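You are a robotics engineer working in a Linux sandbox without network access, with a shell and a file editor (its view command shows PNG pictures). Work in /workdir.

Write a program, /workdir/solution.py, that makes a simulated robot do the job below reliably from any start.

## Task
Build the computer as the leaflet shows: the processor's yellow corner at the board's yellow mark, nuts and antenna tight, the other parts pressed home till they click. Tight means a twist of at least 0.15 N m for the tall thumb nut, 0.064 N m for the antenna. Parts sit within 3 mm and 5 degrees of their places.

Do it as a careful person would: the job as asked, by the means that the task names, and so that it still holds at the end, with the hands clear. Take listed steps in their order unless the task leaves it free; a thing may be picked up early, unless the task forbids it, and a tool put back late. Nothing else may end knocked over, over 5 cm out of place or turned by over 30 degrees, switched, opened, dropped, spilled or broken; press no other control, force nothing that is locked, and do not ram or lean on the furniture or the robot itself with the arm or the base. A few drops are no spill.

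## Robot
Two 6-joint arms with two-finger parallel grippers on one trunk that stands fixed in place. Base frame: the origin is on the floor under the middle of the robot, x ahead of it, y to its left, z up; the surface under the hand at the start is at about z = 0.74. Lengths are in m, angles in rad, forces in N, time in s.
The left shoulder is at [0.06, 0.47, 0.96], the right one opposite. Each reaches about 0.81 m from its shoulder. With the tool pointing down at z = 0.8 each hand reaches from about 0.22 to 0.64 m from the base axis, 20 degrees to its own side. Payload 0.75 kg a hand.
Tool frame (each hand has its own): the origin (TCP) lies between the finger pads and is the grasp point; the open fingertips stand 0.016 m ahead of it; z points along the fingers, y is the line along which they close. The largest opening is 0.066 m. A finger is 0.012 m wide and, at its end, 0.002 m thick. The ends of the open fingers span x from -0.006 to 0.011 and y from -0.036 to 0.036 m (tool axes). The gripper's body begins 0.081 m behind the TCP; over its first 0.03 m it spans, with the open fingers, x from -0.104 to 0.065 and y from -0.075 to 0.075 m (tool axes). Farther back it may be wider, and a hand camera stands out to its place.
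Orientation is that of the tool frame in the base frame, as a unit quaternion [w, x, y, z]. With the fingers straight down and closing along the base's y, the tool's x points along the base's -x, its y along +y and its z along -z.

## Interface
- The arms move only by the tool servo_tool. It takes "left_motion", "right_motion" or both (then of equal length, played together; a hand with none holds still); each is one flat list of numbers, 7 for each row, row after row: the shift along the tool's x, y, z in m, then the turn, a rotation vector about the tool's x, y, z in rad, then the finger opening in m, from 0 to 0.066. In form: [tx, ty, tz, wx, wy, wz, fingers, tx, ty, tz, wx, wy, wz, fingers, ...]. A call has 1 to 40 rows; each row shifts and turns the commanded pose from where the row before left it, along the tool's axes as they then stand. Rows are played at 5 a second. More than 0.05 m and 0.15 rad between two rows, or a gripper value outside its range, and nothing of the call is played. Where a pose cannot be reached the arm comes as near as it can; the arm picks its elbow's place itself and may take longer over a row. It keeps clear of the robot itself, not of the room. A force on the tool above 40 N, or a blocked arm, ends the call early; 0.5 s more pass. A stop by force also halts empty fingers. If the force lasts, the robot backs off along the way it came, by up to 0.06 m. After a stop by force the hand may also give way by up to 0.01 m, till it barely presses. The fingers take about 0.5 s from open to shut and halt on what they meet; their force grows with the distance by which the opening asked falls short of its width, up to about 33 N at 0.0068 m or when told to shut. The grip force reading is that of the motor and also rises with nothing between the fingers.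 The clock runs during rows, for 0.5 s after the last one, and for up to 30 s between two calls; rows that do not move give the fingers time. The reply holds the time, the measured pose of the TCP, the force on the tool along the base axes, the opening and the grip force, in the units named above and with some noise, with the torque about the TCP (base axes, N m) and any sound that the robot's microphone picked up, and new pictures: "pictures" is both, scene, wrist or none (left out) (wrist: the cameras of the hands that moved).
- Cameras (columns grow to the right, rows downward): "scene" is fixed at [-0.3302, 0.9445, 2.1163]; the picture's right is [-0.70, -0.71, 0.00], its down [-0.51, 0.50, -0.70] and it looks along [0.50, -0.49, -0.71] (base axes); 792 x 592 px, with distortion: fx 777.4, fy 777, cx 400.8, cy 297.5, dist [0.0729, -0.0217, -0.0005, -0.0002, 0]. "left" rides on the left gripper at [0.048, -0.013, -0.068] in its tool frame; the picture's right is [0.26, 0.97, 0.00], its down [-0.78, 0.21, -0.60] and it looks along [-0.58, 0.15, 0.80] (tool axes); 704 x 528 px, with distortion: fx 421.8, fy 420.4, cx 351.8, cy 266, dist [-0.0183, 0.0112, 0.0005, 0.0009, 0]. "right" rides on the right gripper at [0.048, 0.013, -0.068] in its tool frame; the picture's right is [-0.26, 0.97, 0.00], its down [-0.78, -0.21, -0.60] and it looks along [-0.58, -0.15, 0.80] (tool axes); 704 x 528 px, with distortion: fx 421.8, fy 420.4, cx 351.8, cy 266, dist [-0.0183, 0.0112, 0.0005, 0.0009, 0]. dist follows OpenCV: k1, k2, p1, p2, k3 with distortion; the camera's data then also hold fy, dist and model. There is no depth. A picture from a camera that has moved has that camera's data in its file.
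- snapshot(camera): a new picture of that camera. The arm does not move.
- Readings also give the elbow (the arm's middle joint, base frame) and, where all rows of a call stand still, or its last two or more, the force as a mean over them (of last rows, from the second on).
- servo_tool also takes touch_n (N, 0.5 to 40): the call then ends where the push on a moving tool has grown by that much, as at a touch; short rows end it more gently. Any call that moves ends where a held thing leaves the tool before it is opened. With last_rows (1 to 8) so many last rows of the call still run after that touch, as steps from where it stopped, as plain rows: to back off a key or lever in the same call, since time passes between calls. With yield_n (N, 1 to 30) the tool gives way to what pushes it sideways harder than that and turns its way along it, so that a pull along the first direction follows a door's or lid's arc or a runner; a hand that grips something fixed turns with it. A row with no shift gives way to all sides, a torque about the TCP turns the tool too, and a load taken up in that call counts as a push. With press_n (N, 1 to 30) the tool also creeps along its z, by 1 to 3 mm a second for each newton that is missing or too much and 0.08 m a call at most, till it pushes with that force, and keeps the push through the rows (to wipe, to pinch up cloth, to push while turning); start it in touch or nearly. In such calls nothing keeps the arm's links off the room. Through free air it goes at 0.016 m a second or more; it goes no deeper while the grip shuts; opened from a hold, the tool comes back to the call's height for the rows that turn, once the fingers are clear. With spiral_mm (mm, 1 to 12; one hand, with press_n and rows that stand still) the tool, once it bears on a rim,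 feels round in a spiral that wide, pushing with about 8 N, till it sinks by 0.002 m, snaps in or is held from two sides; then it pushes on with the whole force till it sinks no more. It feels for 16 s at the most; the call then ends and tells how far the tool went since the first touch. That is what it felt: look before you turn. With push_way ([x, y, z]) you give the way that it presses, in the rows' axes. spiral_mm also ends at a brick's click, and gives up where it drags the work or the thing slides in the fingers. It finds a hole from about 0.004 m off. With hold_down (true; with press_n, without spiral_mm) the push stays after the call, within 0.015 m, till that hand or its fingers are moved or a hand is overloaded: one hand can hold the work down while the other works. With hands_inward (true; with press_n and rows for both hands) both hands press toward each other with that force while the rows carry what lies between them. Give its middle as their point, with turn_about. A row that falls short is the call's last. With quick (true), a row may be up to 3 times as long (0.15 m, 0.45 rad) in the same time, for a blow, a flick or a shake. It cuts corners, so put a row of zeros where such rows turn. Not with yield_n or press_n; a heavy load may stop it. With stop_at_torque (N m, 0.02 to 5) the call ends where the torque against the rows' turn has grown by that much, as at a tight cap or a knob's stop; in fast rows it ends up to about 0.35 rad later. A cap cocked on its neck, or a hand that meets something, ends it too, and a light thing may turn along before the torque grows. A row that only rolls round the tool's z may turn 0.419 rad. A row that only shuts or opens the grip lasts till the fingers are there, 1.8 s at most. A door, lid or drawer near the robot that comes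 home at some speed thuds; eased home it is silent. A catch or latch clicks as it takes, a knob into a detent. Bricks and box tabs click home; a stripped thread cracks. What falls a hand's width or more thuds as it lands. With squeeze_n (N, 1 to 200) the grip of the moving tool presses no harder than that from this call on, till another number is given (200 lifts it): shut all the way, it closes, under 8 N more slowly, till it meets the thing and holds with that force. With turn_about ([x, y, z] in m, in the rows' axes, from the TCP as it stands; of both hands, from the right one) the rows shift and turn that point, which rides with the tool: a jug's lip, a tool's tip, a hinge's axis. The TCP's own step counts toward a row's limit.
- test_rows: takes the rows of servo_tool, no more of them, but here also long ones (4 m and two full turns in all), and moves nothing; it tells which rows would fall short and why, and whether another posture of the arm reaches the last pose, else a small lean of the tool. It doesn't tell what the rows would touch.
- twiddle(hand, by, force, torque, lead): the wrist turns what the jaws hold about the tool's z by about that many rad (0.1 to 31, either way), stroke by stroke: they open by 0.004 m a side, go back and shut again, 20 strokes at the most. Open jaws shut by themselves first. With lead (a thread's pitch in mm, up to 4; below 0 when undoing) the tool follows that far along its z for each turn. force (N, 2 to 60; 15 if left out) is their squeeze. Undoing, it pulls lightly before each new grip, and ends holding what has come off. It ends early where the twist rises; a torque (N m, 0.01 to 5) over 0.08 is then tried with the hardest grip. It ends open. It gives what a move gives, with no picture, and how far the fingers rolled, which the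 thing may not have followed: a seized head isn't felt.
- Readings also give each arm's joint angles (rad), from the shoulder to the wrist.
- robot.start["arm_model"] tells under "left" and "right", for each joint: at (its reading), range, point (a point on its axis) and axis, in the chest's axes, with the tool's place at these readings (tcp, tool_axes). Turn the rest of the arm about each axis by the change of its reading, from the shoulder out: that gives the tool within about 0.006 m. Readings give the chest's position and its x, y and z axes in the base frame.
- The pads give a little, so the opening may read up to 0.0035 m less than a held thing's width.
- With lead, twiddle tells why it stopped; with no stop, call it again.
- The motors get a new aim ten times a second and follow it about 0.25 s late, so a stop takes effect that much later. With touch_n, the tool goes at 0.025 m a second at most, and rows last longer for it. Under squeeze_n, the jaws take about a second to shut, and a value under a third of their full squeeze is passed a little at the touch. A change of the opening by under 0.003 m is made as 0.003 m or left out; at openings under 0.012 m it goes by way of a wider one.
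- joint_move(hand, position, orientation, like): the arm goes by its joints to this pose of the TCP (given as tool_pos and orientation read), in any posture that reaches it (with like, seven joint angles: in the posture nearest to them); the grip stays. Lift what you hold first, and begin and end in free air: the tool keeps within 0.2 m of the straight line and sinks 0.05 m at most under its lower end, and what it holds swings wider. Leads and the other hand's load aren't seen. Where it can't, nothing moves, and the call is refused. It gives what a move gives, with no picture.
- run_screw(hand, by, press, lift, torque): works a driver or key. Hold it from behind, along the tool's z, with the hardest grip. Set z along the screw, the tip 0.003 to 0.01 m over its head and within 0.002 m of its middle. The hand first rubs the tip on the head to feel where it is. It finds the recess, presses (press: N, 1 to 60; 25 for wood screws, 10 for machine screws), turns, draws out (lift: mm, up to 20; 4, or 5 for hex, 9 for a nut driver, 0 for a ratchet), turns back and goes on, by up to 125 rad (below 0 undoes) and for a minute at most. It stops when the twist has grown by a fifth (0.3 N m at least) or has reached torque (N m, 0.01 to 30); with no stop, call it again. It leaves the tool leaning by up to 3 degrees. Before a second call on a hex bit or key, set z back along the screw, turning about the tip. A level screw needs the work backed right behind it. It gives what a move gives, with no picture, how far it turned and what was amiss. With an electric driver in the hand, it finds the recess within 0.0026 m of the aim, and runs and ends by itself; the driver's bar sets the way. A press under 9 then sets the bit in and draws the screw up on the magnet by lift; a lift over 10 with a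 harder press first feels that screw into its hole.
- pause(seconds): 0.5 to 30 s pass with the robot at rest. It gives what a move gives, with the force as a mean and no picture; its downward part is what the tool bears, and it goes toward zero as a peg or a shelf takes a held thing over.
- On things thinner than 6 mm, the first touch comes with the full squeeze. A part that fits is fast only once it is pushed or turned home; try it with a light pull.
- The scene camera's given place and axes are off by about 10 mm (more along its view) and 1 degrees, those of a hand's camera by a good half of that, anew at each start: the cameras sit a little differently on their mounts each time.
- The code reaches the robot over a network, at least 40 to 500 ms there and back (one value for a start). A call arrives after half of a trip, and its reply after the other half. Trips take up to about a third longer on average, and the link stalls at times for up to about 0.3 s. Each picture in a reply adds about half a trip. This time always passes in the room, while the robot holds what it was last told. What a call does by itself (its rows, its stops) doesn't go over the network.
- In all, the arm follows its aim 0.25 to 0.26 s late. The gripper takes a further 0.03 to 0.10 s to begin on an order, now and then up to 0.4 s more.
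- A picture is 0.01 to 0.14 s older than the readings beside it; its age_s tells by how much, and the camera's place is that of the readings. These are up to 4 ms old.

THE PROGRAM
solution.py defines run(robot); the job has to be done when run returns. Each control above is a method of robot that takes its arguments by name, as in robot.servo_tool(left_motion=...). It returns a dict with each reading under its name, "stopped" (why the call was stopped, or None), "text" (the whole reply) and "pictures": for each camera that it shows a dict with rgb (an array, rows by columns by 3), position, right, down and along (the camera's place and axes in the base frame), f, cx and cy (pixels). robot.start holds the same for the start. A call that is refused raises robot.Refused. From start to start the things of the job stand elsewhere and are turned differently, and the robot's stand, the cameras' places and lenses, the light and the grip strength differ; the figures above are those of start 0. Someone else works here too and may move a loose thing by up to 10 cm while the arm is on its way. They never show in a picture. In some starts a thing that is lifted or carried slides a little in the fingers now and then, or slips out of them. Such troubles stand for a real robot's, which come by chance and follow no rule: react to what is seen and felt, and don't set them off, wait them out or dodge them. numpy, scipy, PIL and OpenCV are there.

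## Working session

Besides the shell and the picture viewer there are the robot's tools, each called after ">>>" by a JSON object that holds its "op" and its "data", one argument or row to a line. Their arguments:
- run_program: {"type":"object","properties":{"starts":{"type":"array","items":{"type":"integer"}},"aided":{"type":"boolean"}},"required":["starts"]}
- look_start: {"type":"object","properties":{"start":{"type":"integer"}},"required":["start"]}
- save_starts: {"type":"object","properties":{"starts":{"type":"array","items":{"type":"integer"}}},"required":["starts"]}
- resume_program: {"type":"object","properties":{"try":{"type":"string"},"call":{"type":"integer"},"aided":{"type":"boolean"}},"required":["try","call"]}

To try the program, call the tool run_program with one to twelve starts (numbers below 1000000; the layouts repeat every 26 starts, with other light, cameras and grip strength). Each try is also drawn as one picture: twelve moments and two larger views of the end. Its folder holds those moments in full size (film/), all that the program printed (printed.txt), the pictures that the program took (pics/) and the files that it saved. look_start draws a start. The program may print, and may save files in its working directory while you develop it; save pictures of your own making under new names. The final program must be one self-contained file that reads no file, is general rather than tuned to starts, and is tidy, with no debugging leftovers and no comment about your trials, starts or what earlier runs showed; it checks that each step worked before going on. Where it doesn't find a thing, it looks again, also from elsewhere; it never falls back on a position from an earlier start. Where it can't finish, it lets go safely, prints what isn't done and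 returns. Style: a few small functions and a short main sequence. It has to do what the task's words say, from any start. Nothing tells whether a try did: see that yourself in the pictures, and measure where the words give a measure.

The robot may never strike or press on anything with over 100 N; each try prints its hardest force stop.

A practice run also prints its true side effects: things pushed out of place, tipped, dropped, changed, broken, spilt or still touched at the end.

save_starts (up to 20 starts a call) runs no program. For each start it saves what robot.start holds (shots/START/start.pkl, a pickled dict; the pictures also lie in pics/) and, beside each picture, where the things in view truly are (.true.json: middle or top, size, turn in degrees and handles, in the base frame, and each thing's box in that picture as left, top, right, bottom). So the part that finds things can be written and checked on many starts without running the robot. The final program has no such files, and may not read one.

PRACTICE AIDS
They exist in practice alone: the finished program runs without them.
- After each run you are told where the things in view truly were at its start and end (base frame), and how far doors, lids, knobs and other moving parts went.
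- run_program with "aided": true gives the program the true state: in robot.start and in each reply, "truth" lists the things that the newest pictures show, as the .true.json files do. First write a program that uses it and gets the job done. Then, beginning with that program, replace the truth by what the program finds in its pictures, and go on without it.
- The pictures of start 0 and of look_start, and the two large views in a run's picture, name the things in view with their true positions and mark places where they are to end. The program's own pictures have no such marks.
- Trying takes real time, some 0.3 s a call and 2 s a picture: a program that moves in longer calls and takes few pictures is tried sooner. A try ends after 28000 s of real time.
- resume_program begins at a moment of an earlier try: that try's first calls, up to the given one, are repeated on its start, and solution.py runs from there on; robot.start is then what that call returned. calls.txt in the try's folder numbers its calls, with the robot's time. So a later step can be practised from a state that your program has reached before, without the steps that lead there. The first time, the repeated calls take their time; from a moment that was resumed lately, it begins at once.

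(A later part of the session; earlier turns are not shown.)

```bash
cd /workdir && cat src/f_* src/g_* src/h_*
```

```text
# ---------------------------------------------------------------- the arms

UPPER, FORE, PALM = np.array([0.05955, 0, 0.3]), 0.3, 0.1997
LIMITS = np.array([[-2.9, -1.7, 0.52, -2.9, 0.25, -2.98], [2.9, 1.21, 2.9, 2.9, 2.14, 2.98]])
LAG = np.array([[-0.7, -26, -1.5, -1, -0.5, 0], [0.7, 5, 1.5, 1, 0.5, 0]]) * 1e-3
STIFFNESS = np.array([280, 220, 450, 23, 107, 15])
MOUNT = spread(np.array([4.5, 4.5, 8]), 0.5)
OPEN, EMPTY = 0.066, 0.0005


def links(shoulder, q):
    """The tool's pose, and a point and the axis of each joint."""
    R, p, points, axes = np.eye(3), shoulder, [], []
    for axis, angle, reach in zip((Z, Y, Y, X, Y, X), q - (0, 0, np.pi / 2, 0, 0, 0), (0 * X, UPPER, FORE * X, 0 * X, 0 * X, PALM * X)):
        points.append(p)
        axes.append(R @ axis)
        R = R @ rot(axis * angle)
        p = p + R @ reach
    return pose(R @ rot(Y * np.pi / 2), p), np.array(points), np.array(axes)


def joints(shoulder, T):
    """The joint angles for a pose of the tool; those of the stretched arm where it is too far."""
    w, upper = T[:3, 3] - PALM * T[:3, 2] - shoulder, norm(UPPER)
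    bend = np.arccos(np.clip((w @ w - upper ** 2 - FORE ** 2) / (2 * upper * FORE), -1, 1))
    lean = np.arctan2(norm(w[:2]), w[2]) - np.arctan2(FORE * np.sin(bend), upper + FORE * np.cos(bend))
    waist, crook = np.arctan2(w[1], w[0]), np.arctan2(UPPER[0], UPPER[2])
    M = (rot(Z * waist) @ rot(Y * (lean + bend - np.pi / 2))).T @ T[:3, :3] @ rot(-Y * np.pi / 2)
    return np.array([waist, lean - crook, bend + crook, np.arctan2(M[1, 0], -M[2, 0]), np.arccos(np.clip(M[0, 0], -1, 1)),
                     np.arctan2(M[0, 1], M[0, 2])])


def pointing(heading, tilt=0.0):
    """A tool that points down, leaning by `tilt` toward `heading`, with its camera on the side away from there."""
    return turn(Z, heading) @ turn(Y, np.pi - tilt)


def camera_pose(picture):
    axes = np.array([picture["right"], picture["down"], picture["along"]]).T
    return pose(Rotation.from_matrix(axes).as_matrix(), picture["position"])


class Arm(Body):
    """`q` are the joint readings, `errors` what they are off by, and `lag` how far the command is ahead of them."""

    def __init__(self, world, side):
        self.stand = Body(world, side)
        self.stand.put(None, np.eye(4), spread(1.5, 0.02))
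        super().__init__(world, side, hand(OPEN))
        start, self.sign = world.robot.start, 1 if side == "left" else -1
        self.shoulder = np.add(start["chest position"], start["arm_model"][side]["point"][1])
        self.errors, self.lag, self.q, self.gap, self.grip = np.zeros(6), LAG.mean(0), None, OPEN, OPEN
        self.put(self.stand, np.eye(4), np.diag([1, 1, 1, 3.5, 2.5, 3.5]) * DEG)
        self.read(start)
        self.camera = Body(world, side)
        self.camera.put(self, inv(self.pose()) @ camera_pose(start["pictures"][side]), MOUNT)

    def read(self, reply):
        q = np.array(reply[self.name + "_joint angles"])[[0, 1, 3, 4, 5, 6]] * np.where([1, 0, 0, 1, 0, 1], -self.sign, 1)
        T = links(self.shoulder, q)[0]
        q = q + np.linalg.pinv(self.rates(q)[:3]) @ apply(inv(T), reply[self.name + "_tool_pos"])
        if self.q is not None:
            self.loosen(np.eye(6) * 0.05 * DEG * np.sqrt(np.abs(q - self.q).max()))
            self.lag = self.lag + self.q - q
        self.q, self.force = q, np.array(reply[self.name + "_ft_force"])
        if abs(reply[self.name + "_finger_gap"] - self.gap) > 0.15 * MM:
            self.gap = reply[self.name + "_finger_gap"]
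            self.shape = Shape(hand(self.gap))

    def rates(self, q):
        """The tool's twist, in its own axes, for a turn of each joint."""
        T, points, axes = links(self.shoulder, q)
        return np.c_[np.cross(axes, T[:3, 3] - points) @ T[:3, :3], axes @ T[:3, :3]].T

    def pose(self, q=None):
        return self.stand.local @ links(self.shoulder, (self.q if q is None else q) + self.errors)[0]

    def jacobian(self):
        J = adjoint(inv(self.pose()) @ self.stand.local) @ self.stand.jacobian()
        J[:, self.slots] = self.rates(self.q + self.errors)
        return J

    def correct(self, change):
        self.errors = self.errors + change

    def angles(self, T):
        return joints(self.shoulder, inv(self.stand.local) @ T) - self.errors

    def reaches(self, T, spare=0.0):
        q = self.angles(T)
        return bool(np.all((q > LIMITS[0] + spare) & (q < LIMITS[1] - spare)))

    def must_reach(self, T):
        if not self.reaches(T, -0.06):
            raise Failed("the " + self.name + " arm does not reach its aim")

    def at(self, T, distance, angle):
        step = twist_of(inv(self.pose()) @ T)
        return norm(step[:3]) < distance and norm(step[3:]) < angle

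    def play(self, path=(), rest=0, wiggle=0.0, touching=False, **options):
        """Commands the joint angles of a path one after another, then stands still for `rest` rows.

        The robot leaves out tiny changes of its aim; a wiggle of the wrist makes it take them up.
        """
        aims, q = [self.q + self.lag, *path], self.q
        if wiggle:
            aims += [aims[-1] + np.eye(6)[5] * wiggle, aims[-1]]
        poses = [links(self.shoulder, aim)[0] for aim in aims]
        steps = [twist_of(inv(a) @ b) for a, b in zip(poses, poses[1:])] + [np.zeros(6)] * rest
        for aim in aims:
            q = np.clip(q, aim - LAG[1], aim - LAG[0])
        for first in range(0, len(steps), 40):
            rows = [float(v) for step in steps[first:first + 40] for v in (*step, self.grip)]
            reply = self.world.call("servo_tool", **{self.name + "_motion": rows}, **options)
            reply["stopped"] = reply["stopped"] or "out of reach" in reply["text"]
            if reply["stopped"]:
                self.lag = np.zeros(6)
                return reply
        self.lag = aims[-1] - (self.q if touching or not len(path) else q)
        return reply

    def rows_to(self, stops, pace=0.04, load=0.0):
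        """The commands that lead through stops (joint angles), each joint ahead by what its friction and load cost."""
        path, q, aim = [], self.q, self.q + self.lag
        for stop in stops:
            lag = np.where(np.abs(stop - q) < 0.001, np.clip(aim - q, *LAG), np.where(stop > q, LAG[1], LAG[0]))
            goal = np.clip(stop + load + lag, *LIMITS)
            poses = [links(self.shoulder, aim + (goal - aim) * k / 8)[0] for k in range(9)]
            longest = max(np.max(norm(twist_of(inv(a) @ b).reshape(2, 3), axis=1) / (pace, 0.135)) for a, b in zip(poses, poses[1:]))
            path += list(np.linspace(aim, goal, int(8 * longest) + 2)[1:])
            q, aim = stop, goal
        return path

    def line(self, target, spacing):
        T = self.pose()
        step = twist_of(inv(T) @ target)
        count = int(max(norm(step[:3]), norm(step[3:]) / 7) / spacing) + 1
        return [self.angles(moved(T, step * k / count)) for k in range(1, count + 1)]

    def glide(self, target, pace=0.012):
        """Moves the tool along a straight line."""
        if self.play(self.rows_to(self.line(target, pace), 1.5 * pace))["stopped"]:
            raise Failed("something has stopped the " + self.name + " hand")

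    def haul(self, target, spacing):
        """Takes a load along a straight line; the command runs ahead by as much as the arm has fallen behind."""
        load = np.zeros(6)
        for stop in self.line(target, spacing):
            for _ in range(4):
                if self.play(self.rows_to([stop], 0.005, load), rest=1, touching=True)["stopped"] or self.gap < EMPTY:
                    return
                load += stop - self.q
                st("haul", self)
                if self.at(self.pose(stop), 0.005, 0.06):
                    break

    def bear(self, target, force=0.0, point=(0, 0, 0), pace=3 * MM, **options):
        """Heads for a pose against whatever is in the way, pushing down on `point` (tool axes) with a further force."""
        push = -force * self.pose()[2, :3]
        load = self.rates(self.q).T @ np.r_[push, np.cross(point, push)] / STIFFNESS
        self.loosen(np.eye(6) * 0.03 * DEG)
        return self.play(self.rows_to([self.angles(target)], pace, load), rest=3, touching=True, **options)

    def feel_about(self, width):
        """Presses down and feels round for a way in. That shifts the command, which is then set back to where the arm is."""
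        reply = self.play(rest=10, press_n=9, spiral_mm=width, push_way=[float(v) for v in -self.pose()[2, :3]])
        position, orientation, like = [reply[self.name + key] for key in ("_tool_pos", "_orientation", "_joint angles")]
        self.world.call("joint_move", hand=self.name, position=position, orientation=orientation, like=like)
        self.lag = np.zeros(6)

    def steer(self, target, point=(0, 0, 0), within=0.5 * MM, slack=1.5 * MM, tries=4):
        """Brings `point` (tool axes) to its place at the target pose, level `within` and in height within `slack`."""
        self.must_reach(target)
        if not self.at(target, 0.015, 0.2):
            self.glide(target, 0.006)
        for _ in range(tries):
            T = self.pose()
            there = apply(T, point)
            weigh = np.diag(1 / np.r_[within, within, slack, [0.8 * DEG, 0.8 * DEG, 0.6 * DEG]])
            error = weigh @ np.r_[apply(target, point) - there, rotvec(target @ inv(T))]
            DEBUG_STEER(self, error / np.diag(weigh))
            if norm(error) < 1.2:
                return True
            J = weigh @ adjoint(shift(*-there) @ T) @ self.rates(self.q + self.errors)
            change = np.linalg.lstsq(J * (1, 0, 1, 1, 1, 1), error, rcond=1e-6)[0]
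            if norm(J @ change - error) > 0.7:
                change = np.linalg.lstsq(J, error, rcond=1e-6)[0]
            self.play(self.rows_to([self.q + change * (0.6 if norm(error) < 3 else 0.9)]), wiggle=0.04)
        return False

    def roll(self, angle, step=0.4, **options):
        """Turns the last joint alone to that angle."""
        aim = self.q + self.lag
        return self.play(np.linspace(aim, np.r_[aim[:5], angle], int(abs(angle - aim[5]) / step) + 2)[1:], **options)

    def fingers(self, gap, **options):
        self.grip = float(np.clip(gap, 0, OPEN))
        return self.play(rest=3, **options)


# ---------------------------------------------------------------- getting about

def outline(shape, spacing=9 * MM):
    """Points along a shape's edges, no two of them in the same small cell."""
    count = np.int32(norm(shape.edges[:, 1] - shape.edges[:, 0], axis=1) / spacing) + 2
    points = np.concatenate([np.linspace(a, b, n) for (a, b), n in zip(shape.edges, count)])
    return points[np.unique(np.round(points / (spacing / 2)), axis=0, return_index=True)[1]]


def bulk(arm, q, count=14):
    """Points on the line from the elbow by the wrist to the hand."""
    T, points, _ = links(arm.shoulder, q + arm.errors)
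    return np.r_[np.linspace(points[2], points[4], count), np.linspace(points[4], apply(T, (0, 0, -0.1)), 4)]


class Clearance:
    """Tells how much room an arm's hand, and what it holds, would have at other joint angles."""

    def __init__(self, arm, without=(), gap=None):
        self.arm, self.other = arm, arm.world.other(arm)
        self.shape = arm.whole() if gap is None else Shape(hand(gap))
        self.points = outline(self.shape)
        self.scene = arm.world.scene([*arm.family(), *without])

    def __call__(self, q):
        T = self.arm.pose(q)
        points = apply(T, self.points)
        own, other = bulk(self.arm, q), bulk(self.other, self.other.q)
        hands = np.r_[self.shape.distance(apply(inv(T), other)), self.other.shape.distance(apply(inv(self.other.pose()), own))]
        over_table = apply(inv(self.arm.world.top.pose()), points)[:, 2].min() - TABLE_Z
        least = min(over_table, norm(own[:, None] - other, axis=2).min() - 0.11, hands.min() - 0.03, 0.04)
        for shape, place in self.scene:
            mine = apply(inv(place), points)
            near = np.all((mine > shape.low - least) & (mine < shape.high + least), 1) if least > 0 else ()
            if np.any(near):
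                least = min(least, shape.distance(mine[near]).min(), self.shape.distance(apply(inv(T) @ place, shape.corners)).min())
        return least


def raised(arm, q, height, fold=0.0):
    """Joint angles with the tool at least that high, drawn toward the shoulder as far as that needs, or till the elbow is at `fold`."""
    T = arm.pose(q)
    T[2, 3] = max(T[2, 3], height)
    for _ in range(90):
        if arm.angles(T)[2] > max(fold, min(q[2] - 0.01, 0.75)):
            break
        T[:2, 3] -= 0.01 * (T[:2, 3] - PALM * T[:2, 2] - arm.shoulder[:2])
    return arm.angles(T)


def route(arm, goal, margin=0.033):
    """The lowest way to the joint angles `goal` that leaves room: the room that it has to spare, and its stops."""
    room, start = Clearance(arm), arm.q
    ends, routes = (room(start), room(goal)), []
    for fold, height in itertools.product((0, 1.9), np.r_[0, np.arange(0.86, 1.13, 0.04)]):
        stops, spare = [start, raised(arm, start, height, fold), raised(arm, goal, height, fold), goal], []
        for a, b in zip(stops, stops[1:]):
            for q in np.linspace(a, b, int(np.abs(b - a).max() / 0.06) + 2)[1:]:
                away = [norm(arm.pose(q)[:3, 3] - arm.pose(end)[:3, 3]) for end in (start, goal)]
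                spare.append(room(q) - min(margin, *(0.7 * e + 0.2 * d for e, d in zip(ends, away))))
        routes.append((min(spare), [b for a, b in zip(stops, stops[1:]) if norm(b - a) > 1e-4] or [goal]))
        if min(spare) > 0:
            break
    DEBUG_SAY(arm.name, "travel", arm.pose(goal)[:3, 3], "spare", max(r[0] for r in routes), len(routes))
    return max(routes, key=lambda route: route[0])


def travel(arm, target):
    """Goes to a pose in free air: slowly with a load at arm's length, and more slowly again if the arm is stopped on the way."""
    arm.must_reach(target)
    laden = len(arm.family()) > 1 and min(arm.q[2], arm.angles(target)[2]) < 1.3
    for pace in (0.015, 0.008, 0.005) if laden else (0.04, 0.015, 0.008):
        arm.play(arm.rows_to(route(arm, arm.angles(target))[1], pace), rest=1)
        if arm.at(target, 0.03, 0.15):
            return
    raise Failed("the " + arm.name + " arm does not get through")


def park(arm):
    place = shift(0.3, 0.46 * arm.sign, 1.02) @ pointing(0)
    if norm((place - arm.pose())[:3, 3]) > 0.03:
        travel(arm, place)
        arm.fingers(OPEN)


def viewpoint(arm, point, way, distance, roll=0.0):
    """The tool's pose that shows a point, above the fingers in the picture, from that far along the unit vector `way`."""
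    ray = arm.camera.local[:3, :3] @ (0, -0.3, 1) / norm((0, -0.3, 1))
    heading, tilt = np.arctan2(-way[1], -way[0]), np.arccos(way[2])
    R = pointing(heading, tilt)[:3, :3] @ rot(Z * roll) @ rot(np.cross(ray, Z) * np.arccos(ray[2]) / norm(ray[:2]))
    return pose(R, point + way * distance - R @ arm.camera.local[:3, 3])


def direction(heading, elevation):
    return np.array([np.cos(heading) * np.cos(elevation), np.sin(heading) * np.cos(elevation), np.sin(elevation)])


def lookouts(arm, point, distances, elevations):
    """Poses of the tool, within reach and with room round them, whose camera shows a point."""
    room, home = Clearance(arm), np.arctan2(*(arm.shoulder - point)[1::-1])
    for distance, elevation, swing, roll in itertools.product(distances, elevations, (0, 30, -30, 60, -60), (0, 80, -80)):
        T = viewpoint(arm, point, direction(home + swing * DEG, elevation * DEG), distance, roll * DEG)
        if T[0, 3] > 0.2 and arm.reaches(T, 0.12) and room(arm.angles(T)) > 0.035:
            yield T


def watch(arm, body, place, skip=0):
    """Brings an arm's camera to where it shows much of a body that will be at `place`, and of the board."""
    desk = arm.world
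    view, scene = copy.copy(desk.lenses[arm.camera]), [(body.shape, place)] + desk.scene([body, arm])

    def worth(T):
        view.T = T @ arm.camera.local
        edges = Edges(view, scene + [(arm.shape, T)], 8.0)
        return np.sqrt(abs(np.linalg.det(edges.across.T @ edges.across)))

    poses = sorted(lookouts(arm, place[:3, 3] + Z * 0.01, (0.2, 0.26, 0.32), (30, 39, 48)), key=worth, reverse=True)
    DEBUG_SAY("watch", len(poses))
    for T in np.roll(poses, -skip, 0):
        if route(arm, arm.angles(T))[0] > -0.004:
            return travel(arm, T)


# ---------------------------------------------------------------- the desk and what is on it

class Failed(Exception):
    pass


class Hopeless(Exception):
    pass


class Lost(Failed):
    """A thing is not where it was thought to be."""

    def __init__(self, thing, message="I have lost the "):
        super().__init__(message + thing.name)
        self.thing = thing.guises[0]


class Thing(Body):
    """Something on the table that `arm` deals with, gripped `height` mm over its foot; it looks the same `turns` ways round."""

    def __init__(self, desk, name, solids, arm, turns=2, height=5):
        super().__init__(desk, name, solids)
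        self.arm, self.turns, self.home, self.guises = arm, turns, None, [self]
        self.height = height * MM
        self.width = np.ptp(self.section(self.height), axis=0)[:2].min()

    def section(self, height):
        """The corners of the pieces that rise above a height."""
        return np.concatenate([s.corners for s in self.shape.solids if s.corners[:, 2].max() > height])

    def root(self):
        """The rack or board that it stands in, or else itself."""
        return self.parent if isinstance(self.parent, Thing) else self

    def summit(self):
        """The height of its highest point, or of what stands in it."""
        return apply(self.pose(), self.whole().corners)[:, 2].max()

    def doubts(self):
        if self.parent is self.arm:
            slight, slid = spread(np.array([4, 2, 4]), np.array([4, 7, 4])) / 10, spread(np.array([4, 0.5, 5]), np.array([1.5, 9, 1.5]))
            return [adjoint(inv(self.local)) @ doubt for doubt in (slight, slid)]
        return [planar(0.4, 0.2), planar(10, 5)] if self.parent is self.world.top else [spread(0.4, 0.7), spread(2.5, 4)]


class Part(Thing):
    """It goes to `seat` on the board, `depth` mm into it, where it clicks, lies loose or is screwed on with `twist`."""

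    def __init__(self, desk, name, solids, arm, seat, depth, height, turns=2, rack=None, rest=(0, 0, 0), twist=0.0, clicks=True):
        super().__init__(desk, name, solids, arm, turns, height)
        self.seat, self.depth = shift(*np.multiply(seat[:3], MM)) @ turn(Z, seat[3] * DEG), depth * MM
        self.twist, self.clicks, self.done = twist, clicks and not twist, False
        self.origin, self.mounts = None, 0
        if rack:
            self.put(rack, shift(*np.multiply(rest[:3], MM)) @ turn(Z, rest[3] * DEG), spread(0.3, 0.4))


class Fallen(Thing):
    """Stands in for a part for as long as that lies on its side, at the pose `lie`."""

    def __init__(self, part, lie):
        super().__init__(part.world, part.name, [solid.placed(lie) for solid in part.shape.solids], part.arm, 1, 3)
        self.part, self.lie, self.guises = part, lie, part.guises
        self.guises.append(self)

    def known(self):
        return self.part.parent is self and super().known()

    def put(self, parent, local, doubt):
        super().put(parent, local, doubt)
        self.part.put(self, self.lie, spread(0.1, 0.1))


def kit(desk):
    """The racks, and the parts in the order of the leaflet."""
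    left, right = desk.arms
    racks = chip_rack, sticks, drives, plugs, cards = [
        Thing(desk, "processor stand", pedestal(), left, 1, 2), Thing(desk, "memory rack", memory_rack(), left, 1),
        Thing(desk, "drive rack", drive_rack(), right), Thing(desk, "holder", holder(), right, 1), Thing(desk, "card rack", card_rack(), right, 1)]
    parts = [Part(desk, "processor", processor(), left, (0, 0, 22.8, 0), 3, 2.3, 1, chip_rack, (0, 0, 16, 0), clicks=False),
             Part(desk, "cooler", cooler(), left, (0, 0, 29, 0), 14, 14, clicks=False),
             *[Part(desk, "thumb nut", nut(), left, (x, 0, 33, 0), 10, 27, 0, twist=0.15) for x in (STUD, -STUD)],
             Part(desk, "fan", fan(), left, (0, 0, 57, 0), 1, 4, 4)]
    for name, colour, slot_y, rack_y in (("white", WHITE, -58, -19), ("white", WHITE, 58, 57), ("red", RED, -81, -57), ("red", RED, 81, 19)):
        parts.append(Part(desk, name + " memory stick", memory(colour), left, (-2, slot_y, PCB, 0), 7, 21, 2, sticks, (0, rack_y, 5, 0)))
    parts += [Part(desk, "drive", drive(), right, (19.9, -151.4 + 15.5 * s, 10.6, 0), 22.3, 78, 2, drives, (0, 24 * s, 4, 0)) for s in (1, -1)]
    parts += [Part(desk, "flash stick", flash(), right, (-80.1, -155, 11, 0), 12, 32, 2, plugs, (0, 30, 4, 0)),
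              Part(desk, "heat sink", heat_sink(), right, (-122, -96.1, PCB, 0), 2.6, 5),
              Part(desk, "antenna", antenna(), right, (-140.1, -155, 21, 0), 7, 40, 0, plugs, (0, -30, 15, 0), twist=0.064),
              Part(desk, "graphics card", graphics_card(), right, (-90, 20, PCB, 0), 7, 42, 1, cards, (26, 0, 5, 0)),
              Part(desk, "sound card", sound_card(), right, (-150, 35, PCB, 0), 7, 32, 1, cards, (-36, 0, 5, 0))]
    for part in parts[2:4]:
        Fallen(part, shift(z=11.1 * MM) @ turn(Y, 81.3 * DEG) @ shift(z=-34.6 * MM))
    return racks, parts


class Desk(World):
    def __init__(self, robot):
        super().__init__()
        self.robot, self.arms, self.gains, self.lenses, self.clicked = robot, [], {}, {}, False
        self.top = Body(self, "table")
        self.top.put(None, np.eye(4), adjoint(on_table(0.5, 0, 0)) @ spread(np.array([0, 0, 0.7]), np.array([0.05, 0.05, 0])))
        self.trunk = Body(self, "robot", trunk())
        self.trunk.put(None, np.eye(4), spread(0, 0))
        self.arms = self.left, self.right = Arm(self, "left"), Arm(self, "right")
        self.board = Thing(self, "board", board(), self.left, 1)
        self.racks, self.parts = kit(self)
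        self.chip, self.chip_stand, self.holder = self.parts[0], self.racks[0], self.racks[3]

    def other(self, arm):
        return self.right if arm is self.left else self.left

    def call(self, name, **arguments):
        try:
            reply = getattr(self.robot, name)(**arguments)
        except self.robot.Refused as error:
            raise Failed("a move was refused: " + str(error)) from error
        for arm in self.arms:
            arm.read(reply)
        self.clicked |= any(line.startswith("heard") and ("snap" in line or "click" in line) for line in reply["text"].splitlines())
        DEBUG_CALL(self, name, arguments, reply)
        for part in self.held():
            if part.arm.gap < max(part.width - 0.006, 0.002):
                part.put(self.top, part.pose(), planar(8, 8))
                raise Lost(part)
        return reply

    def held(self):
        return [part for part in self.parts if part.parent is part.arm]

    def standing(self):
        return [b for b in self.bodies if b.parent is self.top and b.known()]

    def views(self, *arms):
        """New pictures of these arms' cameras."""
        reply = self.call("servo_tool", pictures="wrist", **{arm.name + "_motion": [0.0] * 6 + [arm.grip] for arm in arms})
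        return [self.view(arm.camera, reply) for arm in arms]

    def view(self, camera, reply):
        """A camera's picture, in colours scaled so that the table shows its usual one."""
        picture = reply["pictures"][camera.name]
        view = View(picture, camera.pose(), self.gains.get(camera, 1.0), camera)
        if camera not in self.gains:
            pixels = np.stack(np.meshgrid(*[np.arange(4, n, 8) for n in view.size]), -1).reshape(-1, 2)
            x, y, _ = view.ground(pixels, 0).T
            colours = view.rgb[pixels[:, 1], pixels[:, 0]][(x > 0.2) & (x < 0.8) & (np.abs(y) < 0.65)]
            colours = colours[colours.sum(1) > 0.7 * np.percentile(colours.sum(1), 85)]
            self.gains[camera] = np.array(TABLE) / np.median(colours, 0)
            view.rgb *= np.float32(self.gains[camera])
        self.lenses[camera] = view
        return view
```

```bash
cd /workdir && cat src/i_* src/j_*
```

```text
# ---------------------------------------------------------------- finding things

def sight(thing):
    """Fits a thing, and what it stands in, to a new picture of its arm's camera."""
    desk, root = thing.world, thing.root()
    view, = desk.views(thing.arm)
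    share = desk.fit(root, view)
    if thing is not root:
        share += desk.fit(thing, view, doubts=thing.doubts()[:1 + int(share < 0.5)], least=0.5)
    if not share:
        raise Lost(root)


def apart(shape, T, other, place):
    """The gap between the footprints of two shapes; below zero where they overlap."""
    gaps = []
    for a, b, between in ((shape, other, inv(T) @ place), (other, shape, inv(place) @ T)):
        corners = apply(between, b.corners)[:, :2]
        gaps += [*(corners.min(0) - a.high[:2]), *(a.low[:2] - corners.max(0))]
    return max(gaps)


def elbow_room(thing, T, but=None):
    return min([apart(thing.shape, T, b.shape, b.pose()) for b in thing.world.standing() if b not in (thing, but)], default=1.0)


def yellow_corner(view, chip):
    """The quarter turns that bring the processor's yellow corner to where a picture shows it."""
    quarters = [turn(Z, k * np.pi / 2) for k in range(4)]
    marks = np.array([apply(inv(view.camera.pose()) @ chip.pose() @ T, np.array([-11.5, 11.5, 6]) * MM) for T in quarters])
    DEBUG_SAY("yellow", view.sample(view.pixels(marks), 1.0) @ (1, 1, -2))
    return quarters[np.argmax(view.sample(view.pixels(marks), 1.0) @ (1, 1, -2))]


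def guesses(view, thing, guises):
    """Where a thing's colours show on the table: the guise, its parent and pose, the doubt of that, and how well the colours fit."""
    desk, scene = thing.world, thing.world.scene()
    for guise in guises:
        shape, view.T = guise.whole(), view.camera.pose()
        for score, T in spot(view, shape, np.arange(0, 360 / (guise.turns or 360), 15) * DEG, scene, 4):
            shown, whole = Edges(view, [(shape, T)] + scene), Edges(view, [(shape, T)], margin=-300)
            if score > 0.5 and elbow_room(guise, T) > -0.012 and shown.count > 0.7 * whole.count:
                yield guise, desk.top, T, planar(30 if thing is desk.board else 8, 8), score


def recognise(view, thing, haunts=()):
    """Searches a picture for a thing, at its haunts and wherever its colours show, and takes the place where its edges fit best."""
    desk, best = thing.world, 1.25
    before = after = desk.estimate()
    options = [(thing, *haunt, 0.62) for haunt in haunts] + list(guesses(view, thing, thing.guises if haunts else [thing]))
    for guise, parent, local, doubt, score in options:
        guise.put(parent, local, doubt)
        share = desk.measure(view, guise, 0.55)
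        DEBUG_SAY("recognise", thing.name, guise is thing, parent.name, share, float(score), local[:2, 3], round(yaw_of(local) / DEG))
        if share >= 0.55 and share + score > best:
            guise.home = guise.pose()
            best, after = share + score, desk.estimate()
        desk.restore(before)
    desk.restore(after)
    if thing.known() and thing in (desk.chip, desk.chip_stand):
        thing.put(thing.parent, thing.local @ yellow_corner(view, desk.chip), planar(8, 8) if thing.parent is desk.top else spread(2, 3))
        desk.fit(thing, view)
        thing.home = thing.pose()


def overviews(arm, points):
    """Takes pictures of these places on the table from high up, then again from other angles, and fits what is known."""
    for distance, elevation, skip in ((0.36, 65, 0), (0.3, 55, 3), (0.3, 75, 5)):
        for x, y in points:
            poses = list(lookouts(arm, np.array([x, y, TABLE_Z]), [distance, distance - 0.04], [elevation, elevation - 12]))
            if poses:
                travel(arm, poses[skip % len(poses)])
                view, = arm.world.views(arm)
                for thing in arm.world.standing():
                    arm.world.fit(thing, view, doubts=[planar(0.4, 0.2)], least=0.55)
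                yield view


def beat(arm):
    """Places that between them take in an arm's side of the table."""
    return [(x, y * arm.sign) for x, y in ((0.45, 0.3), (0.68, 0.3), (0.58, 0.48), (0.35, 0.15))]


def find(arm, things, points, haunts=()):
    for thing in things:
        thing.put(arm.world.top, None, spread(0, 0))
    for view in overviews(arm, points):
        for thing in things:
            if not thing.known():
                recognise(view, thing, haunts)
        if all(thing.known() for thing in things):
            return
    raise Hopeless("I cannot find the " + ", ".join(thing.name for thing in things if not thing.known()))


def find_again(thing):
    """Searches round a thing's last place. A dropped part may be back where it was, or on the board; a moved rack's home moves along."""
    desk, last, home, haunts = thing.world, thing.pose(), thing.home, []
    arm, (x, y) = desk.other(thing.arm) if len(thing.arm.family()) > 1 else thing.arm, last[:2, 3]
    if isinstance(thing, Part) and thing.origin:
        below = inv(desk.board.pose()) @ on_table(x, y, yaw_of(last), (PCB + 4) * MM)
        haunts = [(*thing.origin, spread(3, 5)), (desk.board, thing.seat, spread(3, 5))]
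        haunts += [(desk.board, below, spread(8, 8))] * bool(desk.board.shape.distance(below[None, :3, 3]) < 0.015)
    find(arm, [thing], [(x, y), (x - 0.08, y + 0.05), (x + 0.06, y - 0.05), *beat(arm)], haunts)
    if not isinstance(thing, Part):
        thing.home = thing.local @ inv(last) @ home


def calibrate(arm):
    """Learns how a hand's camera sits from how it shows the fingers; starts anew where a second picture does not agree."""
    desk, mount = arm.world, arm.camera.local
    desk.fit(arm, desk.view(arm.camera, desk.robot.start))
    park(arm)
    arm.fingers(0.025)
    for least in (0.55, 0.6, 0.5, 0.35):
        if desk.fit(arm, *desk.views(arm)) > least:
            return arm.fingers(OPEN)
        arm.camera.put(arm, mount, MOUNT)
        arm.roll(arm.q[5] + 0.6, rest=1)
    raise Hopeless("the " + arm.name + " camera does not show the fingers")


def survey(desk):
    """Learns what the joints are off by from the board, and where everything stands."""
    find(desk.left, [desk.board], [(0.55, 0.08), (0.45, 0.0), (0.65, 0.1)])
    for arm in desk.arms:
        list(itertools.islice(overviews(arm, [apply(desk.board.pose(), (-0.06, -0.03, 0))[:2]]), 3))
        things = [t for t in desk.racks + desk.parts if t.arm is arm and t.root() is t]
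        find(arm, sorted(things, key=lambda thing: -thing.width), beat(arm))
        park(arm)


# ---------------------------------------------------------------- taking and moving things

TIP, PAD = np.array([3.6, 0, 17.6]) * MM, 7.6 * MM
BENDS = {"graphics card": 0.46, "cooler": 0.1}


def pinch(point, heading, lean):
    """The tool's pose with the lowest corner of its fingertips at a point."""
    return shift(*point) @ shift(z=5 * MM * abs(np.sin(lean))) @ pointing(heading, lean) @ shift(*-TIP)


def up(T, height):
    return shift(z=height) @ T


def hang(part, parent, doubt):
    part.put(parent, inv(parent.pose()) @ part.pose(), doubt)


def grips(thing, height, at_end=False):
    """The poses of the tool, in a thing's frame, that hold it across its narrow way, with their lean and the width held."""
    for heading in np.arange(0, 360, 90 if thing.turns else 30) * DEG:
        along, across, _ = (thing.section(height) @ rot(Z * heading)).T
        across = across[along < along.min() + 0.02] if at_end else across
        if np.ptp(across) < thing.width + MM:
            point = rot(Z * heading) @ ((along.min() + 7 * MM) * at_end, (across.min() + across.max()) / 2, height)
            for lean in np.arange(-35, 66, 5) * DEG:
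                on_axis = shift(z=height + PAD) @ pointing(heading, lean) @ shift(z=PAD - TIP[2])
                yield pinch(point, heading, lean) if thing.turns else on_axis, lean, np.ptp(across)


def seats(part):
    count = part.turns or 12
    return [part.seat @ turn(Z, 2 * np.pi * k / count) for k in range(count)]


def strain(arm, T, lift, bend=0.0):
    """Grows as the arm nears the trunk or the ends of its joints, at a pose or over it. `bend` is kept spare in the elbow."""
    q = np.array([arm.angles(T), arm.angles(up(T, lift))])
    spare = np.minimum(q - LIMITS[0] - bend * np.eye(6)[2], LIMITS[1] - q).min(0)
    if spare.min() <= 0.02:
        return np.inf
    room = arm.world.trunk.shape.distance(apply(T, arm.shape.corners)).min()
    return np.sum(np.maximum(0, 1 - spare / 0.6) ** 2 + 0.03 / spare) + 0.05 * abs(q[0, 5]) + 25 * max(0, 0.07 - room)


def plan(part):
    """The best grip and seat with which the arm has reach and room at both ends, or None."""
    arm, board, options = part.arm, part.world.board, []
    for grip, lean, _ in grips(part, part.height):
        T = part.pose() @ grip
        cost = strain(arm, T, 0.05, BENDS.get(part.name, 0)) + (lean ** 2 + np.arccos(np.clip(-T[2, 2], -1, 1)) ** 2) / 2
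        if cost < np.inf and abs(T[2, 1]) < 0.42 and T[2, 2] < -0.3:
            options += [(cost + strain(arm, board.pose() @ seat @ grip, 0.05), grip, seat) for seat in seats(part)]
    room = options and Clearance(arm, [part], min(OPEN, part.width + 0.012))
    for cost, grip, seat in sorted(options, key=lambda option: option[0]):
        if cost < np.inf and min(room(arm.angles(T @ grip)) for T in (part.pose(), board.pose() @ seat)) > -2 * MM:
            return grip, seat


def reach_for(thing, grip, gap):
    """Brings the open fingers round a thing, to the pose `grip` in its frame, looking on the way."""
    arm, tip = thing.arm, apply(thing.pose() @ grip, TIP)[2]
    rise = apply(thing.pose(), thing.shape.corners)[:, 2].max() - tip
    arm.grip = OPEN
    travel(arm, up(thing.pose() @ grip, thing.root().summit() - tip + 0.03))
    sight(thing)
    arm.grip = gap
    arm.glide(up(thing.pose() @ grip, rise + 0.008))
    sight(thing)
    arm.steer(up(thing.pose() @ grip, rise + 0.006), TIP, 1.0 * MM, 3 * MM)
    arm.glide(up(thing.pose() @ grip, 1 * MM), 0.006)
    arm.steer(thing.pose() @ grip, TIP, 0.8 * MM, 0.7 * MM)
    DEBUG_SAY("at grip", show(inv(thing.pose() @ grip) @ arm.pose()))
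    if not arm.at(thing.pose() @ grip, 4.5 * MM, 0.1):
        raise Failed("the fingers do not get round the " + thing.name)


def shut_on(thing, width, excess):
    """Grips a thing of that width. On a wide one the fingers first stop short, so that a miss does not sweep it away."""
    arm = thing.arm
    for gap in ((width - 7 * MM) * (width > 0.015), 0):
        arm.fingers(gap)
        st("shut", thing.arm)
        if arm.gap < max(EMPTY, width - 4.5 * MM):
            break
    if not max(EMPTY, width - 4.5 * MM) < arm.gap < width + excess:
        raise Failed("the fingers have missed the " + thing.name)


def pick(part, grip):
    """Takes a part and lifts it. The processor goes by its lid: the fingertips first settle on the ledge round it."""
    arm, by_lid = part.arm, part is part.world.chip
    reach_for(part, up(grip, 1.7 * MM * by_lid), opening(part.width))
    if by_lid:
        arm.fingers(part.width + 2.5 * MM)
        st("narrow", arm)
        arm.bear(part.pose() @ grip, 1.5, TIP)
        DEBUG_SAY("on ledge", show(inv(part.pose() @ grip) @ arm.pose()))
    shut_on(part, part.width, 1.2 * MM)
    held = moved(grip, twist_of(inv(part.pose() @ grip) @ arm.pose()) * (1, 0, not by_lid, 0, 1, 0))
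    part.put(arm, inv(held), adjoint(held) @ spread(np.array([1.0, 0.5, 1.0]), np.array([1, 1.5, 1])))
    arm.haul(up(arm.pose(), 0.036), 0.013)


def skewed(grip, angle):
    point = apply(grip, TIP)
    return shift(*point) @ turn(Z, angle) @ shift(*-point) @ grip


def opening(width, skew=0.0):
    return min(OPEN, width + 0.018 + 0.04 * abs(skew))


def way(start, goal):
    return [moved(start, twist_of(inv(start) @ goal) * k / 6) for k in range(1, 7)]


def slide(thing, goal, handle, grip, width, skew=0.0):
    """Draws a thing to a goal by a handle; fingers that come `skew` to the handle turn it as they shut."""
    arm = thing.arm
    reach_for(handle, skewed(grip, skew), opening(width, skew))
    shut_on(handle, width, 6 * MM)
    hold = inv(thing.pose()) @ handle.pose() @ grip
    arm.haul(goal @ hold, 0.02)
    arm.bear(arm.pose())
    there = arm.pose() @ inv(hold)
    thing.put(thing.world.top, on_table(*there[:2, 3], yaw_of(there)), planar(4, 3))
    arm.fingers(width + 0.014)
    arm.glide(up(arm.pose(), thing.summit() - apply(arm.pose(), TIP)[2] + 0.02))
    sight(thing)
    DEBUG_SAY("slid", thing.name, show(inv(goal) @ thing.pose()), "from home", show(inv(thing.home) @ thing.pose()))
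    if norm((goal - thing.pose())[:2, 3]) > 0.02:
        raise Failed("the " + thing.name + " has not come along")


def handhold(thing, goal):
    """The best hold for sliding a light thing to a goal, on it or on the nearest card in it: handle, grip, width and skew, or None."""
    arm, options = thing.arm, []
    handle = thing if thing.width < OPEN else thing.family()[-1]
    heights = [handle.height] * 2 + [handle.shape.high[2] - 6 * MM, 0.5 * MM] * isinstance(thing, Part)
    for rank, height in enumerate(heights):
        for grip, lean, width in grips(handle, height, rank > 0):
            there = goal @ inv(thing.pose()) @ handle.pose() @ grip
            cost = 0.3 * rank + lean ** 2 + strain(arm, there, 0.05)
            for skew in np.array([0, 10, -10, 16, -16, 25, -25]) * DEG if cost < np.inf else ():
                deeper = shift(*np.cross(grip[:3, 1], Z) * abs(skew) * width / 2) @ grip
                T = handle.pose() @ skewed(deeper, skew)
                options.append((cost + strain(arm, T, 0.05) + 6 * skew ** 2, T, there, height, deeper, width, skew))
    for cost, T, there, height, grip, width, skew in sorted(options, key=lambda option: option[0]):
        if cost < np.inf and all(map(arm.reaches, way(T, there))):
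            if Clearance(arm, gap=opening(width, skew))(arm.angles(T)) > min(1.5 * MM, height - MM):
                DEBUG_SAY("move", thing.name, cost, show(grip @ turn(Y, np.pi)), skew / DEG, show(inv(thing.home) @ goal))
                return handle, grip, width, skew


def astray(thing, T):
    """How far a pose is from a thing's home; 1 is as far as it may be left."""
    return norm([norm((T - thing.home)[:2, 3]) / 0.045, wrap(yaw_of(T) - yaw_of(thing.home)) / (26 * DEG)], 8)


def slides(thing, goal, but=None):
    """Tells whether a thing gets to a goal without meeting others."""
    least = min(0.008, elbow_room(thing, thing.pose(), but) - 0.002)
    return all(elbow_room(thing, T, but) > least for T in way(thing.pose(), goal))


def places(thing, xs, ys, angles):
    """Poses round a thing's home, the nearest first."""
    goals = [shift(x, y) @ thing.home @ turn(Z, angle * DEG) for x, y, angle in itertools.product(xs, ys, angles)]
    return sorted(goals, key=lambda T: astray(thing, T))


def bring_near(part):
    """Slides a part, or its rack, to where the arm can take it; with its last part a rack goes back as far as it can."""
    root = part.root()

    def within_reach(T, spare):
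        here, found = root.local, True
        for slack in (-5 * DEG, 5 * DEG):
            root.local = shift(spare) @ T @ turn(Z, slack)
            found = found and plan(part)
        root.local = here
        return found

    last = root in part.world.racks and root is not part.world.holder and root.family()[1:] == [part]
    if root is part.world.board or plan(part) and not (last and astray(root, root.pose()) > 1):
        return
    for spare in (0.035, 0.012) if root is part else [0.012]:
        for goal in places(root, np.arange(0, -0.13, -0.02), (0, 0.03 * part.arm.sign), range(-60, 61, 6)):
            hold = slides(root, goal) and within_reach(goal, spare) and handhold(root, goal)
            if hold:
                return slide(root, goal, *hold)


def handy(desk, T):
    """Tells whether the hands can point straight down at the seats of a board that lies at T."""
    return all(part.arm.angles(up(T @ part.seat, 0.085) @ pointing(0))[2] > 0.72 for part in desk.parts if part.twist or part.name == "heat sink")


def draw_board(desk):
    """Pulls the board near by the rib of its long card slot, along the way for which the holder has to yield least."""
    board, holder, options = desk.board, desk.holder, []
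    if handy(desk, shift(-0.012) @ board.pose()):
        return
    asides = [holder.pose()] + [T for T in places(holder, (0, -0.015, 0.015), np.arange(0, -0.15, -0.004), (0, 12, -12)) if slides(holder, T)]
    for y, angle in itertools.product((0, 0.01, 0.02, 0.03), (0, -5, -10, -14)):
        for goal in (shift(x, y) @ board.pose() @ turn(Z, angle * DEG) for x in np.arange(0, -0.3, -0.01)):
            if handy(desk, goal):
                break
        path = way(board.pose(), goal)
        aside = next((T for T in asides if all(apart(board.shape, B, holder.shape, T) > 0.006 for B in path[::-1])), asides[0])
        cost = max(astray(holder, aside), 0.7) + 2 * y - 0.015 * angle + 3 * max(0, 0.4 - goal[0, 3])
        options.append((cost + 9 * (not slides(board, goal, holder)), goal, aside))
    cost, goal, aside = min(options, key=lambda option: option[0])
    if norm((aside - holder.pose())[:3, 3]) > 0.005:
        hold = handhold(holder, aside)
        if not hold:
            raise Lost(holder, "I cannot get hold of the ")
        slide(holder, aside, *hold)
        park(desk.right)
    slide(board, goal, board, pinch((-0.09, -0.021, (PCB + 1.5) * MM), -np.pi / 2, 0.5), 0.009)
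```

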